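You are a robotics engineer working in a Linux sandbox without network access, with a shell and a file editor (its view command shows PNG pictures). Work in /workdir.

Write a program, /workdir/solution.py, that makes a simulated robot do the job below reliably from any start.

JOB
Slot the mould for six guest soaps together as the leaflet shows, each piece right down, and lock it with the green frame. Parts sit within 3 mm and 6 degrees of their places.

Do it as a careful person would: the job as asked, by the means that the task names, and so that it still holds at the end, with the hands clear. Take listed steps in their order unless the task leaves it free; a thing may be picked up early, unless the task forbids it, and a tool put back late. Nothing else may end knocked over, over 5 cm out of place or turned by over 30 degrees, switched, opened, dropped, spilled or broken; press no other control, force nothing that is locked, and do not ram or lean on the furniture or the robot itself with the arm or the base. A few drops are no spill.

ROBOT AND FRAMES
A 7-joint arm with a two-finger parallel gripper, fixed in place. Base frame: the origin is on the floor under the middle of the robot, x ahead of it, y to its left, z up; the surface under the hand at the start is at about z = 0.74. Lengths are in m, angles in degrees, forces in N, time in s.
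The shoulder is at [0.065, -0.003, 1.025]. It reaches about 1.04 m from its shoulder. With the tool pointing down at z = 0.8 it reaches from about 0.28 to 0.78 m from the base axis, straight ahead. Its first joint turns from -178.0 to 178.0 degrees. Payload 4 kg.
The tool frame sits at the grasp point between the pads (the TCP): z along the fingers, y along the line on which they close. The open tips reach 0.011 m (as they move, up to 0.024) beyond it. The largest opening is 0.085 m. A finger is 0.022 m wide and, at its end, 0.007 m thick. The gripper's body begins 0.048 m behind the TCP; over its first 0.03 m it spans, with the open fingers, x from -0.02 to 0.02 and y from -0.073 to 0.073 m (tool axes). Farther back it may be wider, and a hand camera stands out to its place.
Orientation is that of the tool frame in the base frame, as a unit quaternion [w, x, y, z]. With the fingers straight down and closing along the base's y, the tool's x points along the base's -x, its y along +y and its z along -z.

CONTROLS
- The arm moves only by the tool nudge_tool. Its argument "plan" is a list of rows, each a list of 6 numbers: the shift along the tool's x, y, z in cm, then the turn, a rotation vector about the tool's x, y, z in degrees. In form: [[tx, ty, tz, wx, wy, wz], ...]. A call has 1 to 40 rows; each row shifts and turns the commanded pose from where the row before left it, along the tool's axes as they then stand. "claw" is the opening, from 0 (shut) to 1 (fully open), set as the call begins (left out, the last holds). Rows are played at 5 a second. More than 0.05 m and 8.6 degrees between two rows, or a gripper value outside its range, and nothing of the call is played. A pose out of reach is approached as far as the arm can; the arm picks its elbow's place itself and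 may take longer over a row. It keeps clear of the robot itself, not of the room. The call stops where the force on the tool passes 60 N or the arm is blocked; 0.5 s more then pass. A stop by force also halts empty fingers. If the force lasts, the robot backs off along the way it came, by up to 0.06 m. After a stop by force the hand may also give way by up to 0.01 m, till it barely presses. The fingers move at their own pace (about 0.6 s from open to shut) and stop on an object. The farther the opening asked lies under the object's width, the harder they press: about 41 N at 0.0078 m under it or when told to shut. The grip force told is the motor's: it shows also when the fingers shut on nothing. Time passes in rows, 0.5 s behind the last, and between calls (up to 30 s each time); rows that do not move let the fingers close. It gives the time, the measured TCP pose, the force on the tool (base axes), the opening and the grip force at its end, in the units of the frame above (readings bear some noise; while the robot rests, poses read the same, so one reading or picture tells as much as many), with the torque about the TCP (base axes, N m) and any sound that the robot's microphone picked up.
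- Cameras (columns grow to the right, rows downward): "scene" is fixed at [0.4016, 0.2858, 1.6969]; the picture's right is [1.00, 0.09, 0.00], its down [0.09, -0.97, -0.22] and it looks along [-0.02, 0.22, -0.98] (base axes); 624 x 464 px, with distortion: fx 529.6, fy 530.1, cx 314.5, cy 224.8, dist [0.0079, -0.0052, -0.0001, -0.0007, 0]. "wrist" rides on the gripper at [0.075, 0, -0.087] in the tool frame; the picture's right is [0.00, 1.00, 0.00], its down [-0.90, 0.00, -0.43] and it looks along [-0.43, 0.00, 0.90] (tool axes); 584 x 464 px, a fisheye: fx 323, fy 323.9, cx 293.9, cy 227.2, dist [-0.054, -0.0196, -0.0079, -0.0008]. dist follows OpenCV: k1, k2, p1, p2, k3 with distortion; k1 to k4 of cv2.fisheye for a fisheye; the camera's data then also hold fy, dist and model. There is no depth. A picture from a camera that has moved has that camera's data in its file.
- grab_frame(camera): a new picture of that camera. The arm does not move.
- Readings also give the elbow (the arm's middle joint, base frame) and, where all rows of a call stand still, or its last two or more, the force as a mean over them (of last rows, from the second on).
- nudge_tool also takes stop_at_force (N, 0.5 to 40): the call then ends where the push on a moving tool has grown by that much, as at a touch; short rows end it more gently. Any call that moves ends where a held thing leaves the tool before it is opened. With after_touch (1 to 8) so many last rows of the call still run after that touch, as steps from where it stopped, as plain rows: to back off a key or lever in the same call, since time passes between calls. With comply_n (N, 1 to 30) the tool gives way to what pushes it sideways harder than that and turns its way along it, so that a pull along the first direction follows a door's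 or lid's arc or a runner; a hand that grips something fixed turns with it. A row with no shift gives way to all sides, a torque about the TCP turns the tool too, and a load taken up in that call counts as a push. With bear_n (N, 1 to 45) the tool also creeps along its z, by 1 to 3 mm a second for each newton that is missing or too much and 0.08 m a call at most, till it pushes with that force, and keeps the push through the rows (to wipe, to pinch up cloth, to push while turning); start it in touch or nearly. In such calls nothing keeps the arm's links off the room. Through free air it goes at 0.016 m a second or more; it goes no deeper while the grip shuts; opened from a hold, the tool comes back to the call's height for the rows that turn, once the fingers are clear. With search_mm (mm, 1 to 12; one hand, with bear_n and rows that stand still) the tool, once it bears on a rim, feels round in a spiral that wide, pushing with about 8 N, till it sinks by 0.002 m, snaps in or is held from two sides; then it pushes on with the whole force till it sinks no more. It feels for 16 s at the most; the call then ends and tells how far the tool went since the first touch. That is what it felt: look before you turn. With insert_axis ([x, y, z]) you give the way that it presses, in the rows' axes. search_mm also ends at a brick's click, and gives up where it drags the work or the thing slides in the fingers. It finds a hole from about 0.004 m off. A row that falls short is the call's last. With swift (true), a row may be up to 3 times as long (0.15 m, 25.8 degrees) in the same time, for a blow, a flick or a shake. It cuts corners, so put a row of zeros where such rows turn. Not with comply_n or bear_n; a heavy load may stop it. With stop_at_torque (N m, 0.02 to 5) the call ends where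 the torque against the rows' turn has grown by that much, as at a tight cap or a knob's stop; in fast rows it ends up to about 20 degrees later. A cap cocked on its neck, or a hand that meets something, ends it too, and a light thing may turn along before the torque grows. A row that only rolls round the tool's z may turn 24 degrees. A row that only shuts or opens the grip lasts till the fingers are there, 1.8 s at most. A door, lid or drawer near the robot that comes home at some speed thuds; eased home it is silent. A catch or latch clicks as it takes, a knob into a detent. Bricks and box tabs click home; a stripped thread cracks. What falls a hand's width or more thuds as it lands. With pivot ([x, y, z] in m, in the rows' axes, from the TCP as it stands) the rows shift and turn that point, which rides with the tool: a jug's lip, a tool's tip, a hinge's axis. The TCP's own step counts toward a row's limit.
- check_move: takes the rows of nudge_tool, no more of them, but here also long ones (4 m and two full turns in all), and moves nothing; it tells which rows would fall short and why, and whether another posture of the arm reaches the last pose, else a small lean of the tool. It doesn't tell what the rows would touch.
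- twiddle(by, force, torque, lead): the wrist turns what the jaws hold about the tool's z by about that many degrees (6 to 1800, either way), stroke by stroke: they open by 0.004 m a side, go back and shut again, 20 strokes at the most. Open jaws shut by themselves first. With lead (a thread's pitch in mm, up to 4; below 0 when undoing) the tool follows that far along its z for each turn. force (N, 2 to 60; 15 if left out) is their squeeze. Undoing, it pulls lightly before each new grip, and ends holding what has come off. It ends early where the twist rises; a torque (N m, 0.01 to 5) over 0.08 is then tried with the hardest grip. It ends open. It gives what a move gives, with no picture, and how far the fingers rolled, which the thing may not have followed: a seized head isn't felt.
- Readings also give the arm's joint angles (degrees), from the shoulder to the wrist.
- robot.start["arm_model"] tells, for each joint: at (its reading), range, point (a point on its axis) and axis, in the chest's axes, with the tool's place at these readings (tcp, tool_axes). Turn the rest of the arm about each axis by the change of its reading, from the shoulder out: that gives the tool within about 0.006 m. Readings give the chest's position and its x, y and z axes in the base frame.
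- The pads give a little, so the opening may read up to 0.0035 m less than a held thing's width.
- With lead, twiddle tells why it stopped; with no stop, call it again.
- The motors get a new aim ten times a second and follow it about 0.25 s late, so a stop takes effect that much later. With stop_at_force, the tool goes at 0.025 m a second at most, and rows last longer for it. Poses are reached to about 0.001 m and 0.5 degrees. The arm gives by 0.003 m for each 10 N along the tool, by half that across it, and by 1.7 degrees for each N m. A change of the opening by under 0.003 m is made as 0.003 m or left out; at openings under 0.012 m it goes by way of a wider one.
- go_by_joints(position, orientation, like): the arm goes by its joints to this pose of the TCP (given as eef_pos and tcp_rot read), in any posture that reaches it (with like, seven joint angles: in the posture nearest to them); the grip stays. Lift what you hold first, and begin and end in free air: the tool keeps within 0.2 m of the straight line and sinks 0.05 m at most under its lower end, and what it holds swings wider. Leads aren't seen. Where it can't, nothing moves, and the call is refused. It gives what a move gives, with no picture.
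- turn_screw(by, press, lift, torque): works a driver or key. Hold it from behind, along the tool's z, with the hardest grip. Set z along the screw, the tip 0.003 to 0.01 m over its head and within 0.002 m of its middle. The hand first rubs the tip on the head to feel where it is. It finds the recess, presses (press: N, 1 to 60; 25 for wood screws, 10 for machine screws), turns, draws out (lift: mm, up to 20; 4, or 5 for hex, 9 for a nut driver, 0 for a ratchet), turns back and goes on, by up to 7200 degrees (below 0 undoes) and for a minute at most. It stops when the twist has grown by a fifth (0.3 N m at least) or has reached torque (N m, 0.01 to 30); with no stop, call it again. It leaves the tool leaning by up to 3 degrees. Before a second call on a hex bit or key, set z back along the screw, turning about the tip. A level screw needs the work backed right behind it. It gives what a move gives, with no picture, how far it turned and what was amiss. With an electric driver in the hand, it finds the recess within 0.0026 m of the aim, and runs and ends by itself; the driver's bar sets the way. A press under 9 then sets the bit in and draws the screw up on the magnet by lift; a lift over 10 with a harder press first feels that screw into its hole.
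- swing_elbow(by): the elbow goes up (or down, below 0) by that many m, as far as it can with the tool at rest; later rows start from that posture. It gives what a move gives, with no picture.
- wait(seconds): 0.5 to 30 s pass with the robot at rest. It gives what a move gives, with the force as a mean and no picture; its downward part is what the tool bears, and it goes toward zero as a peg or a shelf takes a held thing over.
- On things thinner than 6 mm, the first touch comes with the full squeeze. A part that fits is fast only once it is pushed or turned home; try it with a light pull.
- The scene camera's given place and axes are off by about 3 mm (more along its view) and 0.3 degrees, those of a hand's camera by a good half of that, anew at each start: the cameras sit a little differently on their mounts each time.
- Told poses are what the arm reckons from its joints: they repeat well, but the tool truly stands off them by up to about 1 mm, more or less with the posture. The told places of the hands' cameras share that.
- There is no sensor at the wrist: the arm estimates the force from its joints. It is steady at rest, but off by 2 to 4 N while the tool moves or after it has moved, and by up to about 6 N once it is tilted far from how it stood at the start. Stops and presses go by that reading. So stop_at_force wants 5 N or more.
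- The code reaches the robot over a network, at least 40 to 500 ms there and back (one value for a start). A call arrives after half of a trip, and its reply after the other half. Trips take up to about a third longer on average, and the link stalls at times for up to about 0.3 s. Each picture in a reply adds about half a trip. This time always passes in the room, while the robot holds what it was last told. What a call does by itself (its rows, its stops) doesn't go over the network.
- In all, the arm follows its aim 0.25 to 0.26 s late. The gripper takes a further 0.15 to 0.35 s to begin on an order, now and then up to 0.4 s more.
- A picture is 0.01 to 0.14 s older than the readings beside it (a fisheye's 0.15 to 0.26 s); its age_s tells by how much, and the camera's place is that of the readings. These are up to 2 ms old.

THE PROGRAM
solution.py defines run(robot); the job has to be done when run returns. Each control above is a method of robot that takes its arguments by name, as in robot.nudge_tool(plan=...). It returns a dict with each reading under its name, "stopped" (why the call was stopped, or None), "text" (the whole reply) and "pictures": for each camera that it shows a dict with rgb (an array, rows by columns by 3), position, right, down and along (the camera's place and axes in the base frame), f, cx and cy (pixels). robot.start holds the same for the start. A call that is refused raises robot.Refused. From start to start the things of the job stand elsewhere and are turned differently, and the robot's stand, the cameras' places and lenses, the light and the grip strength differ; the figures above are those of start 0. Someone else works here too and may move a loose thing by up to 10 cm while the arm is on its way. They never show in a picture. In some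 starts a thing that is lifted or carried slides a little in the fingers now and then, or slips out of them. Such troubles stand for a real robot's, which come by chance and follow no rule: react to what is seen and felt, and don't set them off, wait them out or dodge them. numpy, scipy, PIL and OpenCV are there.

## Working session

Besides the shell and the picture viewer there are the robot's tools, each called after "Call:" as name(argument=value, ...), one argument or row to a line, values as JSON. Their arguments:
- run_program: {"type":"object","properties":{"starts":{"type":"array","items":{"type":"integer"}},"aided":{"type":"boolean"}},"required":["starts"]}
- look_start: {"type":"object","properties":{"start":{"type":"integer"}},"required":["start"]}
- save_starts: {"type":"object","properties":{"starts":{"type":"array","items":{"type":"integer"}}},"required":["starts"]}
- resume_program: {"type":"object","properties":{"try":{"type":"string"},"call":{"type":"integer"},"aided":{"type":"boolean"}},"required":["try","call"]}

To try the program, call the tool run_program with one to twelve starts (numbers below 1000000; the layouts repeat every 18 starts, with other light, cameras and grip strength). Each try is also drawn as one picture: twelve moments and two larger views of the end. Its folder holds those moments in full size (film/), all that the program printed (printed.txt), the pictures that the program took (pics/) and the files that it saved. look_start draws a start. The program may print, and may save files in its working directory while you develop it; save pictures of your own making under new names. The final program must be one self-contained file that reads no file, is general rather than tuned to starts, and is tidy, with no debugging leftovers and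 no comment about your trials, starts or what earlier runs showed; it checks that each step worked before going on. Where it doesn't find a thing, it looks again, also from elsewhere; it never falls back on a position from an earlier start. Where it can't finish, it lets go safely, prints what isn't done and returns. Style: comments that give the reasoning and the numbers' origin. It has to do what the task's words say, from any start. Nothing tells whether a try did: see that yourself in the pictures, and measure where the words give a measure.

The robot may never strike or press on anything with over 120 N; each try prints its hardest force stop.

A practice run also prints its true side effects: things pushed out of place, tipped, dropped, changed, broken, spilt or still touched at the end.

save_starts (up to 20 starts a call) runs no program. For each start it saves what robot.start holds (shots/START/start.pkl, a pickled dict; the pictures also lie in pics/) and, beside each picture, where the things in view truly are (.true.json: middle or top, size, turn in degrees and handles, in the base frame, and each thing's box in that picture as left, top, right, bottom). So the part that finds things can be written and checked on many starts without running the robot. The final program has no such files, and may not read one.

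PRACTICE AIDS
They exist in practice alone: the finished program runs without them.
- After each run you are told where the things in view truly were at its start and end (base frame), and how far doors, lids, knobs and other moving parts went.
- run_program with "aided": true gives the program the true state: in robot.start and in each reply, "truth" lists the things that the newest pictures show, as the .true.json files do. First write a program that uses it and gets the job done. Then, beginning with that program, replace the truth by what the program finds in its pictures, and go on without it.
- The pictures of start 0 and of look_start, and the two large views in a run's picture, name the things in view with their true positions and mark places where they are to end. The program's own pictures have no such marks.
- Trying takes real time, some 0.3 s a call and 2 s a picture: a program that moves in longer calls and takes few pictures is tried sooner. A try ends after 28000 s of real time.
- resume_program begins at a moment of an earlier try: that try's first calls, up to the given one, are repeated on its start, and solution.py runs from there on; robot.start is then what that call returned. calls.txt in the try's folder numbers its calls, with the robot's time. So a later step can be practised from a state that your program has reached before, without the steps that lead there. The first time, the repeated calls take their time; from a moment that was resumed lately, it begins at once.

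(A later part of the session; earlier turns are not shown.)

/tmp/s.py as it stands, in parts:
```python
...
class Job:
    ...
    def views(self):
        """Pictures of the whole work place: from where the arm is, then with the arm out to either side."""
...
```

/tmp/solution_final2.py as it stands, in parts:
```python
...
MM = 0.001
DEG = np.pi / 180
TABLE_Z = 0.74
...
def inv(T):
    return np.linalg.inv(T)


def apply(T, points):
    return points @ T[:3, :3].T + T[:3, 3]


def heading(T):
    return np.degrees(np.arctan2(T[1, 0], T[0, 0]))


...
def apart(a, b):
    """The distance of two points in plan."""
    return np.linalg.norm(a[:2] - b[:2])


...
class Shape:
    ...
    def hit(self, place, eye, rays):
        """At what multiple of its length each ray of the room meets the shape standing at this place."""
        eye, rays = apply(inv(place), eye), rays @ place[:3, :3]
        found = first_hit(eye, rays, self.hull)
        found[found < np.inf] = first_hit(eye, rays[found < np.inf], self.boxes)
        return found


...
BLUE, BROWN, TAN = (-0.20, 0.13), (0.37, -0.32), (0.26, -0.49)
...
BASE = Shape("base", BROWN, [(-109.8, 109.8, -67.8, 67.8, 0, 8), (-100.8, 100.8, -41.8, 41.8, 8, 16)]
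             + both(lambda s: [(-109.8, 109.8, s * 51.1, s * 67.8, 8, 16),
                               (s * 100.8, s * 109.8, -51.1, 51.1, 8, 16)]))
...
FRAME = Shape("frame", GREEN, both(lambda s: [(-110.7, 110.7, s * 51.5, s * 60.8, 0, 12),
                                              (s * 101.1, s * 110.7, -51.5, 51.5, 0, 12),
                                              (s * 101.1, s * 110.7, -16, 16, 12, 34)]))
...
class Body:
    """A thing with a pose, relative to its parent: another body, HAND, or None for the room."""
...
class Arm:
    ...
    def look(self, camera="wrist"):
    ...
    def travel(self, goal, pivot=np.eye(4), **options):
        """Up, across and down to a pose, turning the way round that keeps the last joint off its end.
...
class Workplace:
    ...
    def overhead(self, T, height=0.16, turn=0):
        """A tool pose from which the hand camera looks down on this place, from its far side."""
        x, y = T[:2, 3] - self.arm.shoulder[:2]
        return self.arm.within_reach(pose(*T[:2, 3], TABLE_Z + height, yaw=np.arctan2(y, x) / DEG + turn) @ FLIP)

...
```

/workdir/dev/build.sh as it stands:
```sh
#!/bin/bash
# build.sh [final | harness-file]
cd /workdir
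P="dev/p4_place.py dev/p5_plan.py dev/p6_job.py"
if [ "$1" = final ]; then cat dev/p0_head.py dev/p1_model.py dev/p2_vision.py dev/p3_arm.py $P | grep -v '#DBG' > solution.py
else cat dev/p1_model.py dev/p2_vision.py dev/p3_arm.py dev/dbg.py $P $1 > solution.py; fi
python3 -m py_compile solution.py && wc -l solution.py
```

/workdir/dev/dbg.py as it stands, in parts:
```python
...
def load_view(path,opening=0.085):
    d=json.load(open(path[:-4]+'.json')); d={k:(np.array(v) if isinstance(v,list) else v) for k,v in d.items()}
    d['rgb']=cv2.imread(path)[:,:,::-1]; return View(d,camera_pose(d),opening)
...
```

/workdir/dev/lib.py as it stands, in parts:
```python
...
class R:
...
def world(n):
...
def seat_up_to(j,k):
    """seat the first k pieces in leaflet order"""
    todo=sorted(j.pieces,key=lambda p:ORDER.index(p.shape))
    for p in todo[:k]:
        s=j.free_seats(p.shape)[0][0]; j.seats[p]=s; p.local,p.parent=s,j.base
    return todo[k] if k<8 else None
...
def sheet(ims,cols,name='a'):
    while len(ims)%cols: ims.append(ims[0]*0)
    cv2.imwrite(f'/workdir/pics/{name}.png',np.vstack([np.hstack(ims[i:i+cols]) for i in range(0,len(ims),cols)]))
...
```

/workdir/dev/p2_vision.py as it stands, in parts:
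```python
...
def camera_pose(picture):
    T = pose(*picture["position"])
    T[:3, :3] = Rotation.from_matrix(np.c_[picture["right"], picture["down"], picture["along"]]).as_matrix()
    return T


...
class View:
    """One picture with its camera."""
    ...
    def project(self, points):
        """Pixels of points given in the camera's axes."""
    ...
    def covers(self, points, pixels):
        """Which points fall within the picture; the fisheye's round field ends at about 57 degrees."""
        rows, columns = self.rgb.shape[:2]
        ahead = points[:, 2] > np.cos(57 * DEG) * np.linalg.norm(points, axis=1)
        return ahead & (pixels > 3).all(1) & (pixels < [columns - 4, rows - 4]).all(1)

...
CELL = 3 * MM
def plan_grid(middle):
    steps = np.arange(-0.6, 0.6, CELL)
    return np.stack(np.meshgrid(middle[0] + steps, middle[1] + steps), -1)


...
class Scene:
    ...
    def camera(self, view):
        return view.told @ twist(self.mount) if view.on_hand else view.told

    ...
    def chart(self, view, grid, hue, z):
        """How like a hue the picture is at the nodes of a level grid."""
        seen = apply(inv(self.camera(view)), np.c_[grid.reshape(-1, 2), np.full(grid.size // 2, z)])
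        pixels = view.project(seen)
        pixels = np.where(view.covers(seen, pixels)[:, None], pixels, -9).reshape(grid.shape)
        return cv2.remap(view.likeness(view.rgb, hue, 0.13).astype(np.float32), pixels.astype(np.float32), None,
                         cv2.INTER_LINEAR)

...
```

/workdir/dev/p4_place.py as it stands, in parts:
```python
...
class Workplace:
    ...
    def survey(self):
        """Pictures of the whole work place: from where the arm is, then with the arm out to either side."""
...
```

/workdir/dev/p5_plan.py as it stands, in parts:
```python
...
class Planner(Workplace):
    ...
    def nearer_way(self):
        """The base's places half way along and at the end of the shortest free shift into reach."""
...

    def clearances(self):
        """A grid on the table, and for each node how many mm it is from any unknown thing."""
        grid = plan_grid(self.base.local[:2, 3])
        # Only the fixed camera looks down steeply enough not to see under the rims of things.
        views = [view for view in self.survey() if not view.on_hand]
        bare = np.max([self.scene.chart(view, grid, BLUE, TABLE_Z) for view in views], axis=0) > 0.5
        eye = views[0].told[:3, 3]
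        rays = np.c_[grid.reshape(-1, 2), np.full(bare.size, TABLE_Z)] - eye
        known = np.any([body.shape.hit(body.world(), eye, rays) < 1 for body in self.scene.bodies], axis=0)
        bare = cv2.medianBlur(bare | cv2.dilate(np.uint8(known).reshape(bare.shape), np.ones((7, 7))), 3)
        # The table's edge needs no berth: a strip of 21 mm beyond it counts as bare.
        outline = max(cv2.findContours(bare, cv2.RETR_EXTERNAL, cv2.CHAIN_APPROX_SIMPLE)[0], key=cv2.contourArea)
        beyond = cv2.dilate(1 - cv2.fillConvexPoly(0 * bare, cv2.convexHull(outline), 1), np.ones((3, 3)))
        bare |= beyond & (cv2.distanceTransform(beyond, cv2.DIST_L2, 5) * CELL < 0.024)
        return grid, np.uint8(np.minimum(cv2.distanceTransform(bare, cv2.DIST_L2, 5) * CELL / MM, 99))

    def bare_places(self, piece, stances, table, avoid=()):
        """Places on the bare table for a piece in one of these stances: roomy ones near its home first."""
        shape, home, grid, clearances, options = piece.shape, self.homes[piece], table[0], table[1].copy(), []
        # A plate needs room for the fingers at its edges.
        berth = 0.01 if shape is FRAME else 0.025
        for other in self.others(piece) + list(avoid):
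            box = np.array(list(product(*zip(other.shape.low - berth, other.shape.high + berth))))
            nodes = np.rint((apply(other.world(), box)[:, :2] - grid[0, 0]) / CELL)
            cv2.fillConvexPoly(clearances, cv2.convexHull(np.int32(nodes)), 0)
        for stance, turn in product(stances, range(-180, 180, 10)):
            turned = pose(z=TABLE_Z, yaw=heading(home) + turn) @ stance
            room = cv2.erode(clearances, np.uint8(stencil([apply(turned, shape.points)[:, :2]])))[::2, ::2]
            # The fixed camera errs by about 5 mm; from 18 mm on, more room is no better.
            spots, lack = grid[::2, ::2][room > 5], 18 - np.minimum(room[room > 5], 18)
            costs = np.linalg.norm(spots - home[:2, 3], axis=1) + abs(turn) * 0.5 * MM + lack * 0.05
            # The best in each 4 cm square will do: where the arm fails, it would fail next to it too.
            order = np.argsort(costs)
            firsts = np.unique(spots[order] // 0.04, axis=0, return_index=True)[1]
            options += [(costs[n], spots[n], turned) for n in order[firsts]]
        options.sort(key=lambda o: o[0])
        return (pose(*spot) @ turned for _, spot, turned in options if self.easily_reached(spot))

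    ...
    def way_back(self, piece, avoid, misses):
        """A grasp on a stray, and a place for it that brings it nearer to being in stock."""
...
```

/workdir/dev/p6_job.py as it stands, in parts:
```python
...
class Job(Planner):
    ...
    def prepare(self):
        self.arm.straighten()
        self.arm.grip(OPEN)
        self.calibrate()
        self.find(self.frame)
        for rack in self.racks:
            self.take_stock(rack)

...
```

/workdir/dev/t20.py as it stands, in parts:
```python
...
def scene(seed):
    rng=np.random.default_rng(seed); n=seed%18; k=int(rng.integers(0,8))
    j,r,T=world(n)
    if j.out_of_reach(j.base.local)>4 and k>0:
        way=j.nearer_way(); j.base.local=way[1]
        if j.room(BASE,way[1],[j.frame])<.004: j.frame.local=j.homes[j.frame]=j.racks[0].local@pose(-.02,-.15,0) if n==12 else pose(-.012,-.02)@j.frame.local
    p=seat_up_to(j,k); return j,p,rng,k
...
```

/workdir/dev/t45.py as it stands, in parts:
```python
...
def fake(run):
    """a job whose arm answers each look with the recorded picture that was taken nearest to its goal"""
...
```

Call:
save_starts(
  starts=[3014,3032,3050,3068,3086,3104,3122,3140,3158,3176,3194,3212,3230,3248,3266,3284,3302,3320,3338,3356],
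)

```text
shots/3014: start.pkl, pics/000_scene.true.json, pics/000_wrist.true.json
shots/3032: start.pkl, pics/000_scene.true.json, pics/000_wrist.true.json
shots/3050: start.pkl, pics/000_scene.true.json, pics/000_wrist.true.json
shots/3068: start.pkl, pics/000_scene.true.json, pics/000_wrist.true.json
shots/3086: start.pkl, pics/000_scene.true.json, pics/000_wrist.true.json
shots/3104: start.pkl, pics/000_scene.true.json, pics/000_wrist.true.json
shots/3122: start.pkl, pics/000_scene.true.json, pics/000_wrist.true.json
shots/3140: start.pkl, pics/000_scene.true.json, pics/000_wrist.true.json
shots/3158: start.pkl, pics/000_scene.true.json, pics/000_wrist.true.json
shots/3176: start.pkl, pics/000_scene.true.json, pics/000_wrist.true.json
shots/3194: start.pkl, pics/000_scene.true.json, pics/000_wrist.true.json
shots/3212: start.pkl, pics/000_scene.true.json, pics/000_wrist.true.json
shots/3230: start.pkl, pics/000_scene.true.json, pics/000_wrist.true.json
shots/3248: start.pkl, pics/000_scene.true.json, pics/000_wrist.true.json
shots/3266: start.pkl, pics/000_scene.true.json, pics/000_wrist.true.json
shots/3284: start.pkl, pics/000_scene.true.json, pics/000_wrist.true.json
shots/3302: start.pkl, pics/000_scene.true.json, pics/000_wrist.true.json
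shots/3320: start.pkl, pics/000_scene.true.json, pics/000_wrist.true.json
shots/3338: start.pkl, pics/000_scene.true.json, pics/000_wrist.true.json
shots/3356: start.pkl, pics/000_scene.true.json, pics/000_wrist.true.json
```

```bash
cd /workdir; python3 - <<'E'
import glob,json,numpy as np
for f in sorted(glob.glob('shots/3???/pics/000_scene.json')):
    d=json.load(open(f)); t=np.degrees(np.arccos(-d['along'][2])); n=int(f.split('/')[1])
    if t>28: print(n,n%18,round(t),d['position'])
E
sed -n 283,345p dev/p5_plan.py; df -h /workdir | tail -1
```

```text
3288 12 41 [-0.0552, 0.4458, 1.5366]

        Taken over its top edge, a plate can be stood in its rack. One that lies flat is first taken by its
        edges and laid on a shelf. One that can be taken in neither way is first laid flat on the table.
        """
        def some(grasps):
            # The more grasps have missed, the more is left to chance, so that none is tried for ever.
            grasps = sorted(grasps, key=lambda g: g.cost + self.rng.uniform(0, 1 + 5 * misses))
            grasps = list(islice(self.workable(piece, piece.local, grasps), 20))
            say("   grasps", np.array([g.cost for g in grasps]))  #DBG
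            return grasps

        shape = piece.shape
        if shape is FRAME:
            if grasps := some(frame_grasps()):
                yield grasps, self.bare_places(piece, [np.eye(4)], self.clearances(), avoid)
            return
        yield some(top_grasps(shape)), [self.homes[piece] @ pose(yaw=turn) for turn in (0, 180)]
        if grasps := some(edge_grasps(shape)):
            yield grasps, self.shelves(piece)
        if grasps := some(chain(edge_grasps(shape, (0, 20, -20, 40, -40), (5, 0, -4)),
                                *(face_grasps(shape, edge) for edge in (0, 90, -90, 180)))):
            table = self.clearances()
            for grasp in grasps[:5]:
                yield [grasp], self.bare_places(piece, laid(shape, grasp), table)

    def way_back(self, piece, avoid, misses):
        """A grasp on a stray, and a place for it that brings it nearer to being in stock."""
        others = self.others(piece)
        for grasps, places in self.routes(piece, avoid, misses):
            for place, grasp in product(islice(places, 1500), grasps):
                tool = place @ grasp.squared
                if self.arm.manages(tool) and self.hand_fits(tool, grasp.opening, others, (0, 0.02)):
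                    return grasp, place
        return None, None

    def way_out(self, piece):
        """For a plate that is hemmed in: where the shut tips can press on its upper face, and the shortest
        free slide to a place on the table at which there is room for the fingers at its edges."""
        shape, place, others = piece.shape, piece.local, self.others(piece)
        if shape is FRAME or abs(place[2, 1]) < 0.55:
            return None, None
        up, (grid, clearances) = np.sign(place[2, 1]), self.clearances()
        flat = pose(*apply(place, shape.middle)[:2], TABLE_Z, yaw=heading(place) - 90) @ lying(shape, up)
        presses = []
        for lean, along, turn in product((0, 20, -20), sorted(stations(shape.high[0] / 2), key=abs), (90, -90, 0, 180)):
            T = pose(*apply(place, [along, up * shape.high[1], shape.middle[2]]), heading(place) + turn, lean) @ FLIP
            # On a slope, the shut tips (22 by 14 mm) touch with a corner.
            T = raised(T, np.abs(place[:3, 1] @ T[:3, :2] / place[2, 1]) @ [0.011, 0.007]) @ pose(z=-finger_reach(0))
            if self.arm.manages(T) and self.hand_fits(T, 0, others, (0, 0.02)):
                presses.append(T)
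        # For each bearing, the presses that have had room so far.
        ways = {heading(place) + bearing: presses for bearing in range(0, 360, 10)}
        for length, bearing in product(np.arange(0.01, 0.2, 0.01), ways):
            shift = pose(*pose(yaw=bearing)[:2, 0] * length)
            column, row = np.clip((apply(shift @ place, shape.points)[:, :2] - grid[0, 0]) / CELL, 0, len(grid) - 1).T
            # It may brush along what it touches.
            free = (ways[bearing] and clearances[row.astype(int), column.astype(int)].min() > 0
                    and self.clear(shape, raised(shift @ place, MM), others, -MM))
            ways[bearing] = [T for T in ways[bearing] if free and self.hand_fits(shift @ T, 0, others)]
            if (ways[bearing] and self.clear(shape, shift @ flat, others, -MM)
                    and any(self.workable(piece, shift @ flat, edge_grasps(shape, (0, 20, -20), (0, -4), (16,))))):
                return ways[bearing][0], shift
        return None, None
/dev/vda        252G  3.5G   78G   5% /
```

```bash
cd /tmp/scratch; cat > /workdir/dev/t50.py <<'E'
exec(open('/workdir/dev/lib.py').read())
say=lambda *a:None; ims=[]
for n in (3288,1011,2001,2009,2038,3000):
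    j,_,T=world(n%18); r=R(); r.start=pickle.load(open(f'/workdir/shots/{n}/start.pkl','rb')); p=r.start['pictures']['scene']; v=View(p,camera_pose(p),.085)
    seat_up_to(j,1); j.survey=lambda:[v]; j.arm.reading=r.start
    grid,c=j.clearances(); way=j.nearer_way() if n%18==12 else [j.base.local]
    g,place=j.way_back(j.frame,[Body(BASE,q) for q in way]+([] if n%18==12 else [Body(FRAME,j.frame.local)]),0)
    im=np.ascontiguousarray(np.asarray(p['rgb'])[:,:,::-1]); pts=np.c_[grid.reshape(-1,2),np.full(c.size,TABLE_Z)]
    px=v.project(apply(inv(v.told),pts)).astype(int); ok=(px>0).all(1)&(px<[623,463]).all(1)&(c.ravel()>5)
    im[px[ok,1],px[ok,0],1]=220
    if place is not None:
        for q in v.project(apply(inv(v.told)@place,FRAME.points)).astype(int): cv2.circle(im,tuple(q),1,(0,0,255),-1)
    print(n,None if place is None else (place[:2,3].round(3).tolist(),round(heading(place)),'moved %.0f mm'%(apart(place[:3,3],j.frame.local[:3,3])*1e3))); ims.append(im)
sheet(ims,3)
E
time python3 /workdir/dev/t50.py
```

```text
3288 None
1011 None
2001 ([0.026, 0.699], 33, 'moved 593 mm')
2009 ([0.202, 0.525], 63, 'moved 373 mm')
2038 None
3000 ([0.237, 0.556], -122, 'moved 377 mm')
real	0m8.937s
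user	0m13.210s
sys	0m0.840s
```

View /workdir/pics/a.png

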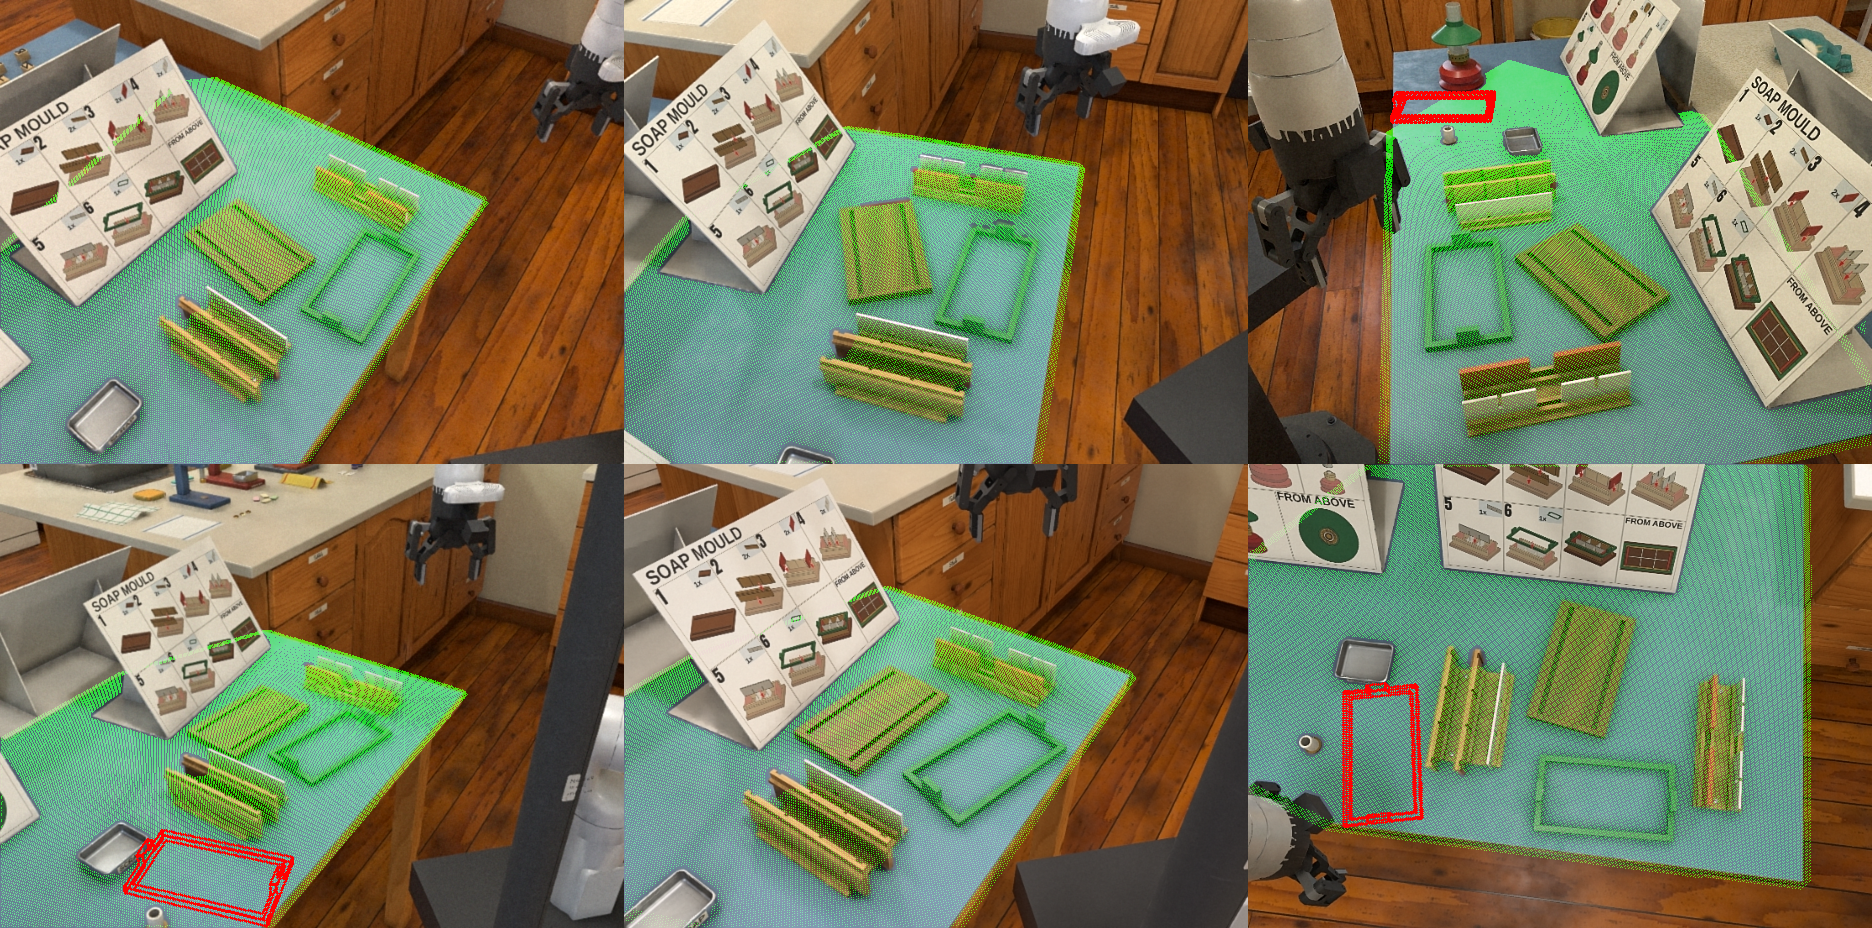

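```bash
cd /workdir; python3 - <<'E'
p='/workdir/dev/p5_plan.py'; s=open(p).read()
a=s.index('    def clearances(self):'); b=s.index('    def bare_places(')
s=s[:a]+'''    def accounted_for(self, view, grid):
        """Which nodes of a grid a picture shows as bare table or as known things. It counts only where it
        looks down within 35 degrees of plumb; more aslant, it would see under the rims of things."""
        eye = self.scene.camera(view)[:3, 3]
        steep = np.linalg.norm(grid - eye[:2], axis=2) < np.tan(35 * DEG) * (eye[2] - TABLE_Z)
        rays, known = np.c_[grid[steep], np.full(steep.sum(), TABLE_Z)] - eye, np.uint8(steep)
        known[steep] = np.any([body.shape.hit(body.world(), eye, rays) < 1 for body in self.scene.bodies], axis=0)
        return cv2.dilate(known, np.ones((7, 7))) | steep & (self.scene.chart(view, grid, BLUE, TABLE_Z) > 0.5)

    def clearances(self):
        """A grid on the table, and for each node how many mm it is from any unknown thing."""
        grid = plan_grid(self.base.local[:2, 3])
        bare = cv2.medianBlur(np.max([self.accounted_for(view, grid) for view in self.survey()], axis=0), 3)
        # The table's edge needs no berth: a strip of 21 mm beyond it counts as bare.
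        outline = max(cv2.findContours(bare, cv2.RETR_EXTERNAL, cv2.CHAIN_APPROX_SIMPLE)[0], key=cv2.contourArea)
        beyond = cv2.dilate(1 - cv2.fillConvexPoly(0 * bare, cv2.convexHull(outline), 1), np.ones((3, 3)))
        bare = np.where(beyond, cv2.distanceTransform(beyond, cv2.DIST_L2, 5) * CELL < 0.024, bare)
        # Nothing is known outside the grid.
        bare[[0, -1]] = bare[:, [0, -1]] = 0
        return grid, np.uint8(np.minimum(cv2.distanceTransform(bare, cv2.DIST_L2, 5) * CELL / MM, 99))

'''+s[b:]
open(p,'w').write(s)
E
cd /tmp/scratch; cat > /workdir/dev/t51.py <<'E'
exec(open('/workdir/dev/t45.py').read().split("if __name__")[0])
ims=[]
for run in sorted(os.path.basename(d) for d in glob.glob('/workdir/runs/03[5-9]*') if os.path.isdir(d+'/pics')):
    fs=sorted(glob.glob(f'/workdir/runs/{run}/pics/*.json'))[2:]
    hi=[i for i,f in enumerate(fs) if 'wrist' in f and json.load(open(f))['along'][2]<-.99 and json.load(open(f))['position'][2]>1.05]
    print(run,[os.path.basename(fs[i])[:3] for i in hi])
    if len(hi)<3: continue
    j,truth=fake(run); j.prepare(); n=int(run.split('start')[1])%18
    idx=hi[-3:]; views=[load_view(fs[k][:-4]+'png',.026) for i in idx for k in (i-1,i)]
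    seat_up_to(j,4 if n==3 else 1); j.survey=lambda:views
    t=time.time(); grid,c=j.clearances(); t=time.time()-t; way=j.nearer_way() if n in(8,12) else [j.base.local]
    g,place=j.way_back(j.frame,[Body(BASE,q) for q in way]+([] if n in (8,12) else [Body(FRAME,j.frame.local)]),0)
    pts=np.c_[grid.reshape(-1,2),np.full(c.size,TABLE_Z)]
    for v in (views[0],views[3]):
        im=np.ascontiguousarray(np.uint8(v.rgb[:,:,::-1]*255)); cam=j.scene.camera(v); seen=apply(inv(cam),pts)
        px=v.project(seen); ok=v.covers(seen,px)&(c.ravel()>5); px=px.astype(int); im[px[ok,1],px[ok,0],1]=230
        if place is not None:
            for q in v.project(apply(inv(cam)@place,FRAME.points)).astype(int): cv2.circle(im,tuple(q),1,(0,0,255),-1)
        ims.append(cv2.resize(im,(584,464)))
    ims.append(cv2.resize(cv2.applyColorMap(np.uint8(np.minimum(c[::-1],40)*6),cv2.COLORMAP_VIRIDIS),(584,464)))
    print('  %.1f s'%t,None if place is None else (place[:2,3].round(3).tolist(),round(heading(place))))
sheet(ims,3)
E
time python3 /workdir/dev/t51.py
```

```text
035_start1019 ['035']
035_start1020 ['092', '098', '103']
  0.7 s ([0.231, 0.543], 48)
035_start1024 ['041']
035_start1025 ['034', '055']
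036_start1009 []
036_start1010 ['035']
036_start1011 ['018', '038', '082', '103']
  0.5 s ([0.194, 0.512], 43)
036_start1037 ['038']
real	0m23.804s
user	0m28.242s
sys	0m0.380s
```

View /workdir/pics/a.png

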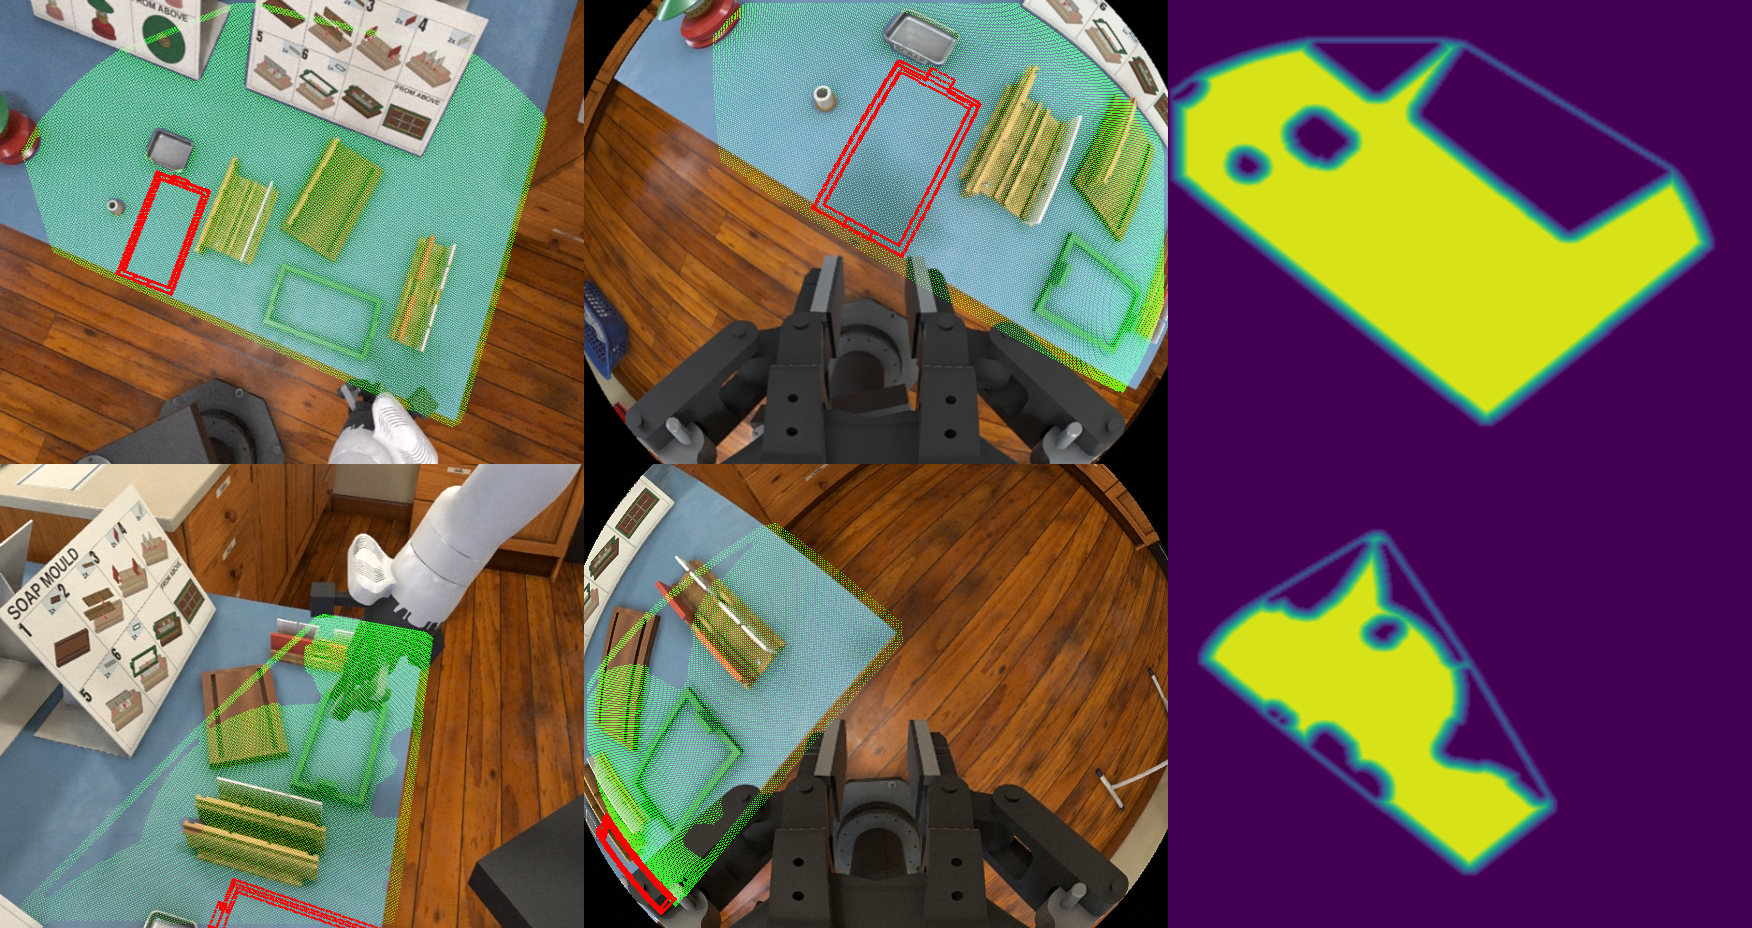

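```bash
cd /workdir; python3 - <<'E'
p='/workdir/dev/p5_plan.py'; s=open(p).read()
a='''        grid = plan_grid(self.base.local[:2, 3])
        bare = cv2.medianBlur(np.max([self.accounted_for(view, grid) for view in self.survey()], axis=0), 3)
'''
b='''        grid, views = plan_grid(self.base.local[:2, 3]), list(self.survey())
        # The fixed camera may look too much aslant, and the survey's other pictures end short of the mould.
        self.arm.travel(self.overhead(self.base.local, 0.28))
        views.append(self.arm.look())
        bare = cv2.medianBlur(np.max([self.accounted_for(view, grid) for view in views], axis=0), 3)
'''
assert a in s; s=s.replace(a,b)
a='''            # The fixed camera errs by about 5 mm; from 18 mm on, more room is no better.'''
assert a in s; s=s.replace(a,'''            # The map errs by about 5 mm; from 18 mm on, more room is no better.''')
open(p,'w').write(s)
E
dev/build.sh final; awk 'length>120' solution.py; python3 dev/lint.py solution.py | grep -v shadows; md5sum solution.py; cp solution.py /tmp/solution_final3.py; diff /tmp/solution_final2.py solution.py | grep -c '^[<>]'
```

```text
2060 solution.py
unused globals {'_', 'run'}
unused attrs set()
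500aafd8bdbe932dd8825a3075c936e9  solution.py
125
```

Call:
run_program(
  starts=[3288,2009,2038,2001],
)

```text
start 3288: the program ran to its end; ended at 706 s after 513 calls; force stops 0; side effects: none; picture: runs/043_start3288/film.png
truly, at the start (base frame, m): mould base middle [0.591, 0.466, 0.748], turned -144.0 degrees; mould side middle [0.359, 0.546, 0.773], turned -135.0 degrees; mould side middle [0.39, 0.515, 0.773], turned -135.0 degrees; mould end middle [0.626, 0.193, 0.769], turned -45.0 degrees; mould end middle [0.713, 0.279, 0.769], turned -45.0 degrees; short divider middle [0.659, 0.16, 0.769], turned -45.0 degrees; short divider middle [0.745, 0.246, 0.769], turned -45.0 degrees; long divider middle [0.423, 0.482, 0.77], turned 45.0 degrees; clamping frame middle [0.482, 0.27, 0.757], turned -42.0 degrees
truly, at the end (base frame, m): mould base middle [0.528, 0.411, 0.748], turned -143.0 degrees; mould side middle [0.558, 0.372, 0.775], turned 37.0 degrees; mould side middle [0.498, 0.45, 0.775], turned -143.0 degrees; mould end middle [0.457, 0.357, 0.779], turned 37.0 degrees; mould end middle [0.599, 0.465, 0.779], turned 37.0 degrees; short divider middle [0.505, 0.393, 0.779], turned 37.0 degrees; short divider middle [0.551, 0.428, 0.779], turned 37.0 degrees; long divider middle [0.528, 0.411, 0.78], turned 37.0 degrees; clamping frame middle [0.527, 0.411, 0.81], turned -143.0 degrees; leaflet middle [0.73, 0.69, 0.873], turned -45.0 degrees; scrap tray middle [0.304, 0.7, 0.751], turned -45.0 degrees
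The short divider did not go in and is put back.
The side has tipped and is set upright.
The mould is together and locked.

start 2009: the program ran to its end; ended at 430 s after 313 calls; force stops 0; side effects: none; picture: runs/043_start2009/film.png
truly, at the start (base frame, m): mould base middle [0.586, 0.417, 0.748], turned -50.0 degrees; mould side middle [0.324, 0.51, 0.773], turned -135.0 degrees; mould side middle [0.355, 0.479, 0.773], turned -135.0 degrees; mould end middle [0.591, 0.157, 0.769], turned -45.0 degrees; mould end middle [0.677, 0.244, 0.769], turned -45.0 degrees; short divider middle [0.624, 0.125, 0.769], turned -45.0 degrees; short divider middle [0.71, 0.211, 0.769], turned -45.0 degrees; long divider middle [0.388, 0.446, 0.77], turned 45.0 degrees; clamping frame middle [0.476, 0.272, 0.757], turned 123.0 degrees
truly, at the end (base frame, m): mould base middle [0.578, 0.41, 0.748], turned -50.0 degrees; mould side middle [0.616, 0.441, 0.775], turned 130.0 degrees; mould side middle [0.54, 0.379, 0.775], turned -50.0 degrees; mould end middle [0.522, 0.479, 0.779], turned -50.0 degrees; mould end middle [0.635, 0.341, 0.779], turned -50.0 degrees; short divider middle [0.56, 0.432, 0.779], turned -50.0 degrees; short divider middle [0.597, 0.388, 0.779], turned -50.0 degrees; long divider middle [0.579, 0.41, 0.779], turned -51.0 degrees; clamping frame middle [0.578, 0.41, 0.81], turned 130.0 degrees; leaflet middle [0.786, 0.532, 0.873], turned -37.0 degrees
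The mould is together and locked.

start 2038: the program ran to its end; ended at 470 s after 311 calls; force stops 0; side effects: none; picture: runs/043_start2038/film.png
truly, at the start (base frame, m): mould base middle [0.467, 0.366, 0.748], turned -49.0 degrees; mould side middle [0.218, 0.475, 0.773], turned -135.0 degrees; mould side middle [0.249, 0.444, 0.773], turned -135.0 degrees; mould end middle [0.485, 0.122, 0.769], turned -45.0 degrees; mould end middle [0.571, 0.208, 0.769], turned -45.0 degrees; short divider middle [0.518, 0.089, 0.769], turned -45.0 degrees; short divider middle [0.604, 0.176, 0.769], turned -45.0 degrees; long divider middle [0.282, 0.411, 0.77], turned 45.0 degrees; clamping frame middle [0.337, 0.212, 0.757], turned 120.0 degrees
truly, at the end (base frame, m): mould base middle [0.468, 0.365, 0.748], turned -49.0 degrees; mould side middle [0.431, 0.334, 0.775], turned -49.0 degrees; mould side middle [0.506, 0.398, 0.775], turned 131.0 degrees; mould end middle [0.411, 0.433, 0.779], turned -49.0 degrees; mould end middle [0.527, 0.298, 0.779], turned -49.0 degrees; short divider middle [0.45, 0.388, 0.779], turned -49.0 degrees; short divider middle [0.488, 0.344, 0.779], turned -50.0 degrees; long divider middle [0.469, 0.366, 0.78], turned -49.0 degrees; clamping frame middle [0.469, 0.366, 0.81], turned 131.0 degrees; leaflet middle [0.649, 0.493, 0.873], turned -38.0 degrees
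The side has slid by 9 mm in the fingers.
The side has tipped and is set upright.
The short divider has slid by 5 mm in the fingers.
The mould is together and locked.

start 2001: the program ran to its end; ended at 389 s after 302 calls; force stops 0; side effects: none; picture: runs/043_start2001/film.png
truly, at the start (base frame, m): mould base middle [0.59, 0.399, 0.748], turned 161.0 degrees; mould side middle [0.324, 0.51, 0.773], turned -135.0 degrees; mould side middle [0.355, 0.479, 0.773], turned -135.0 degrees; mould end middle [0.591, 0.157, 0.769], turned -45.0 degrees; mould end middle [0.677, 0.244, 0.769], turned -45.0 degrees; short divider middle [0.624, 0.125, 0.769], turned -45.0 degrees; short divider middle [0.71, 0.211, 0.769], turned -45.0 degrees; long divider middle [0.388, 0.446, 0.77], turned 45.0 degrees; clamping frame middle [0.439, 0.274, 0.757], turned -47.0 degrees
truly, at the end (base frame, m): mould base middle [0.59, 0.399, 0.748], turned 161.0 degrees; mould side middle [0.575, 0.353, 0.775], turned -19.0 degrees; mould side middle [0.607, 0.445, 0.775], turned 161.0 degrees; mould end middle [0.675, 0.37, 0.779], turned -19.0 degrees; mould end middle [0.507, 0.428, 0.779], turned -19.0 degrees; short divider middle [0.618, 0.39, 0.779], turned -19.0 degrees; short divider middle [0.563, 0.409, 0.779], turned -19.0 degrees; long divider middle [0.591, 0.399, 0.779], turned 161.0 degrees; clamping frame middle [0.591, 0.399, 0.81], turned -19.0 degrees; leaflet middle [0.814, 0.534, 0.873], turned -44.0 degrees
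The mould is together and locked.
```

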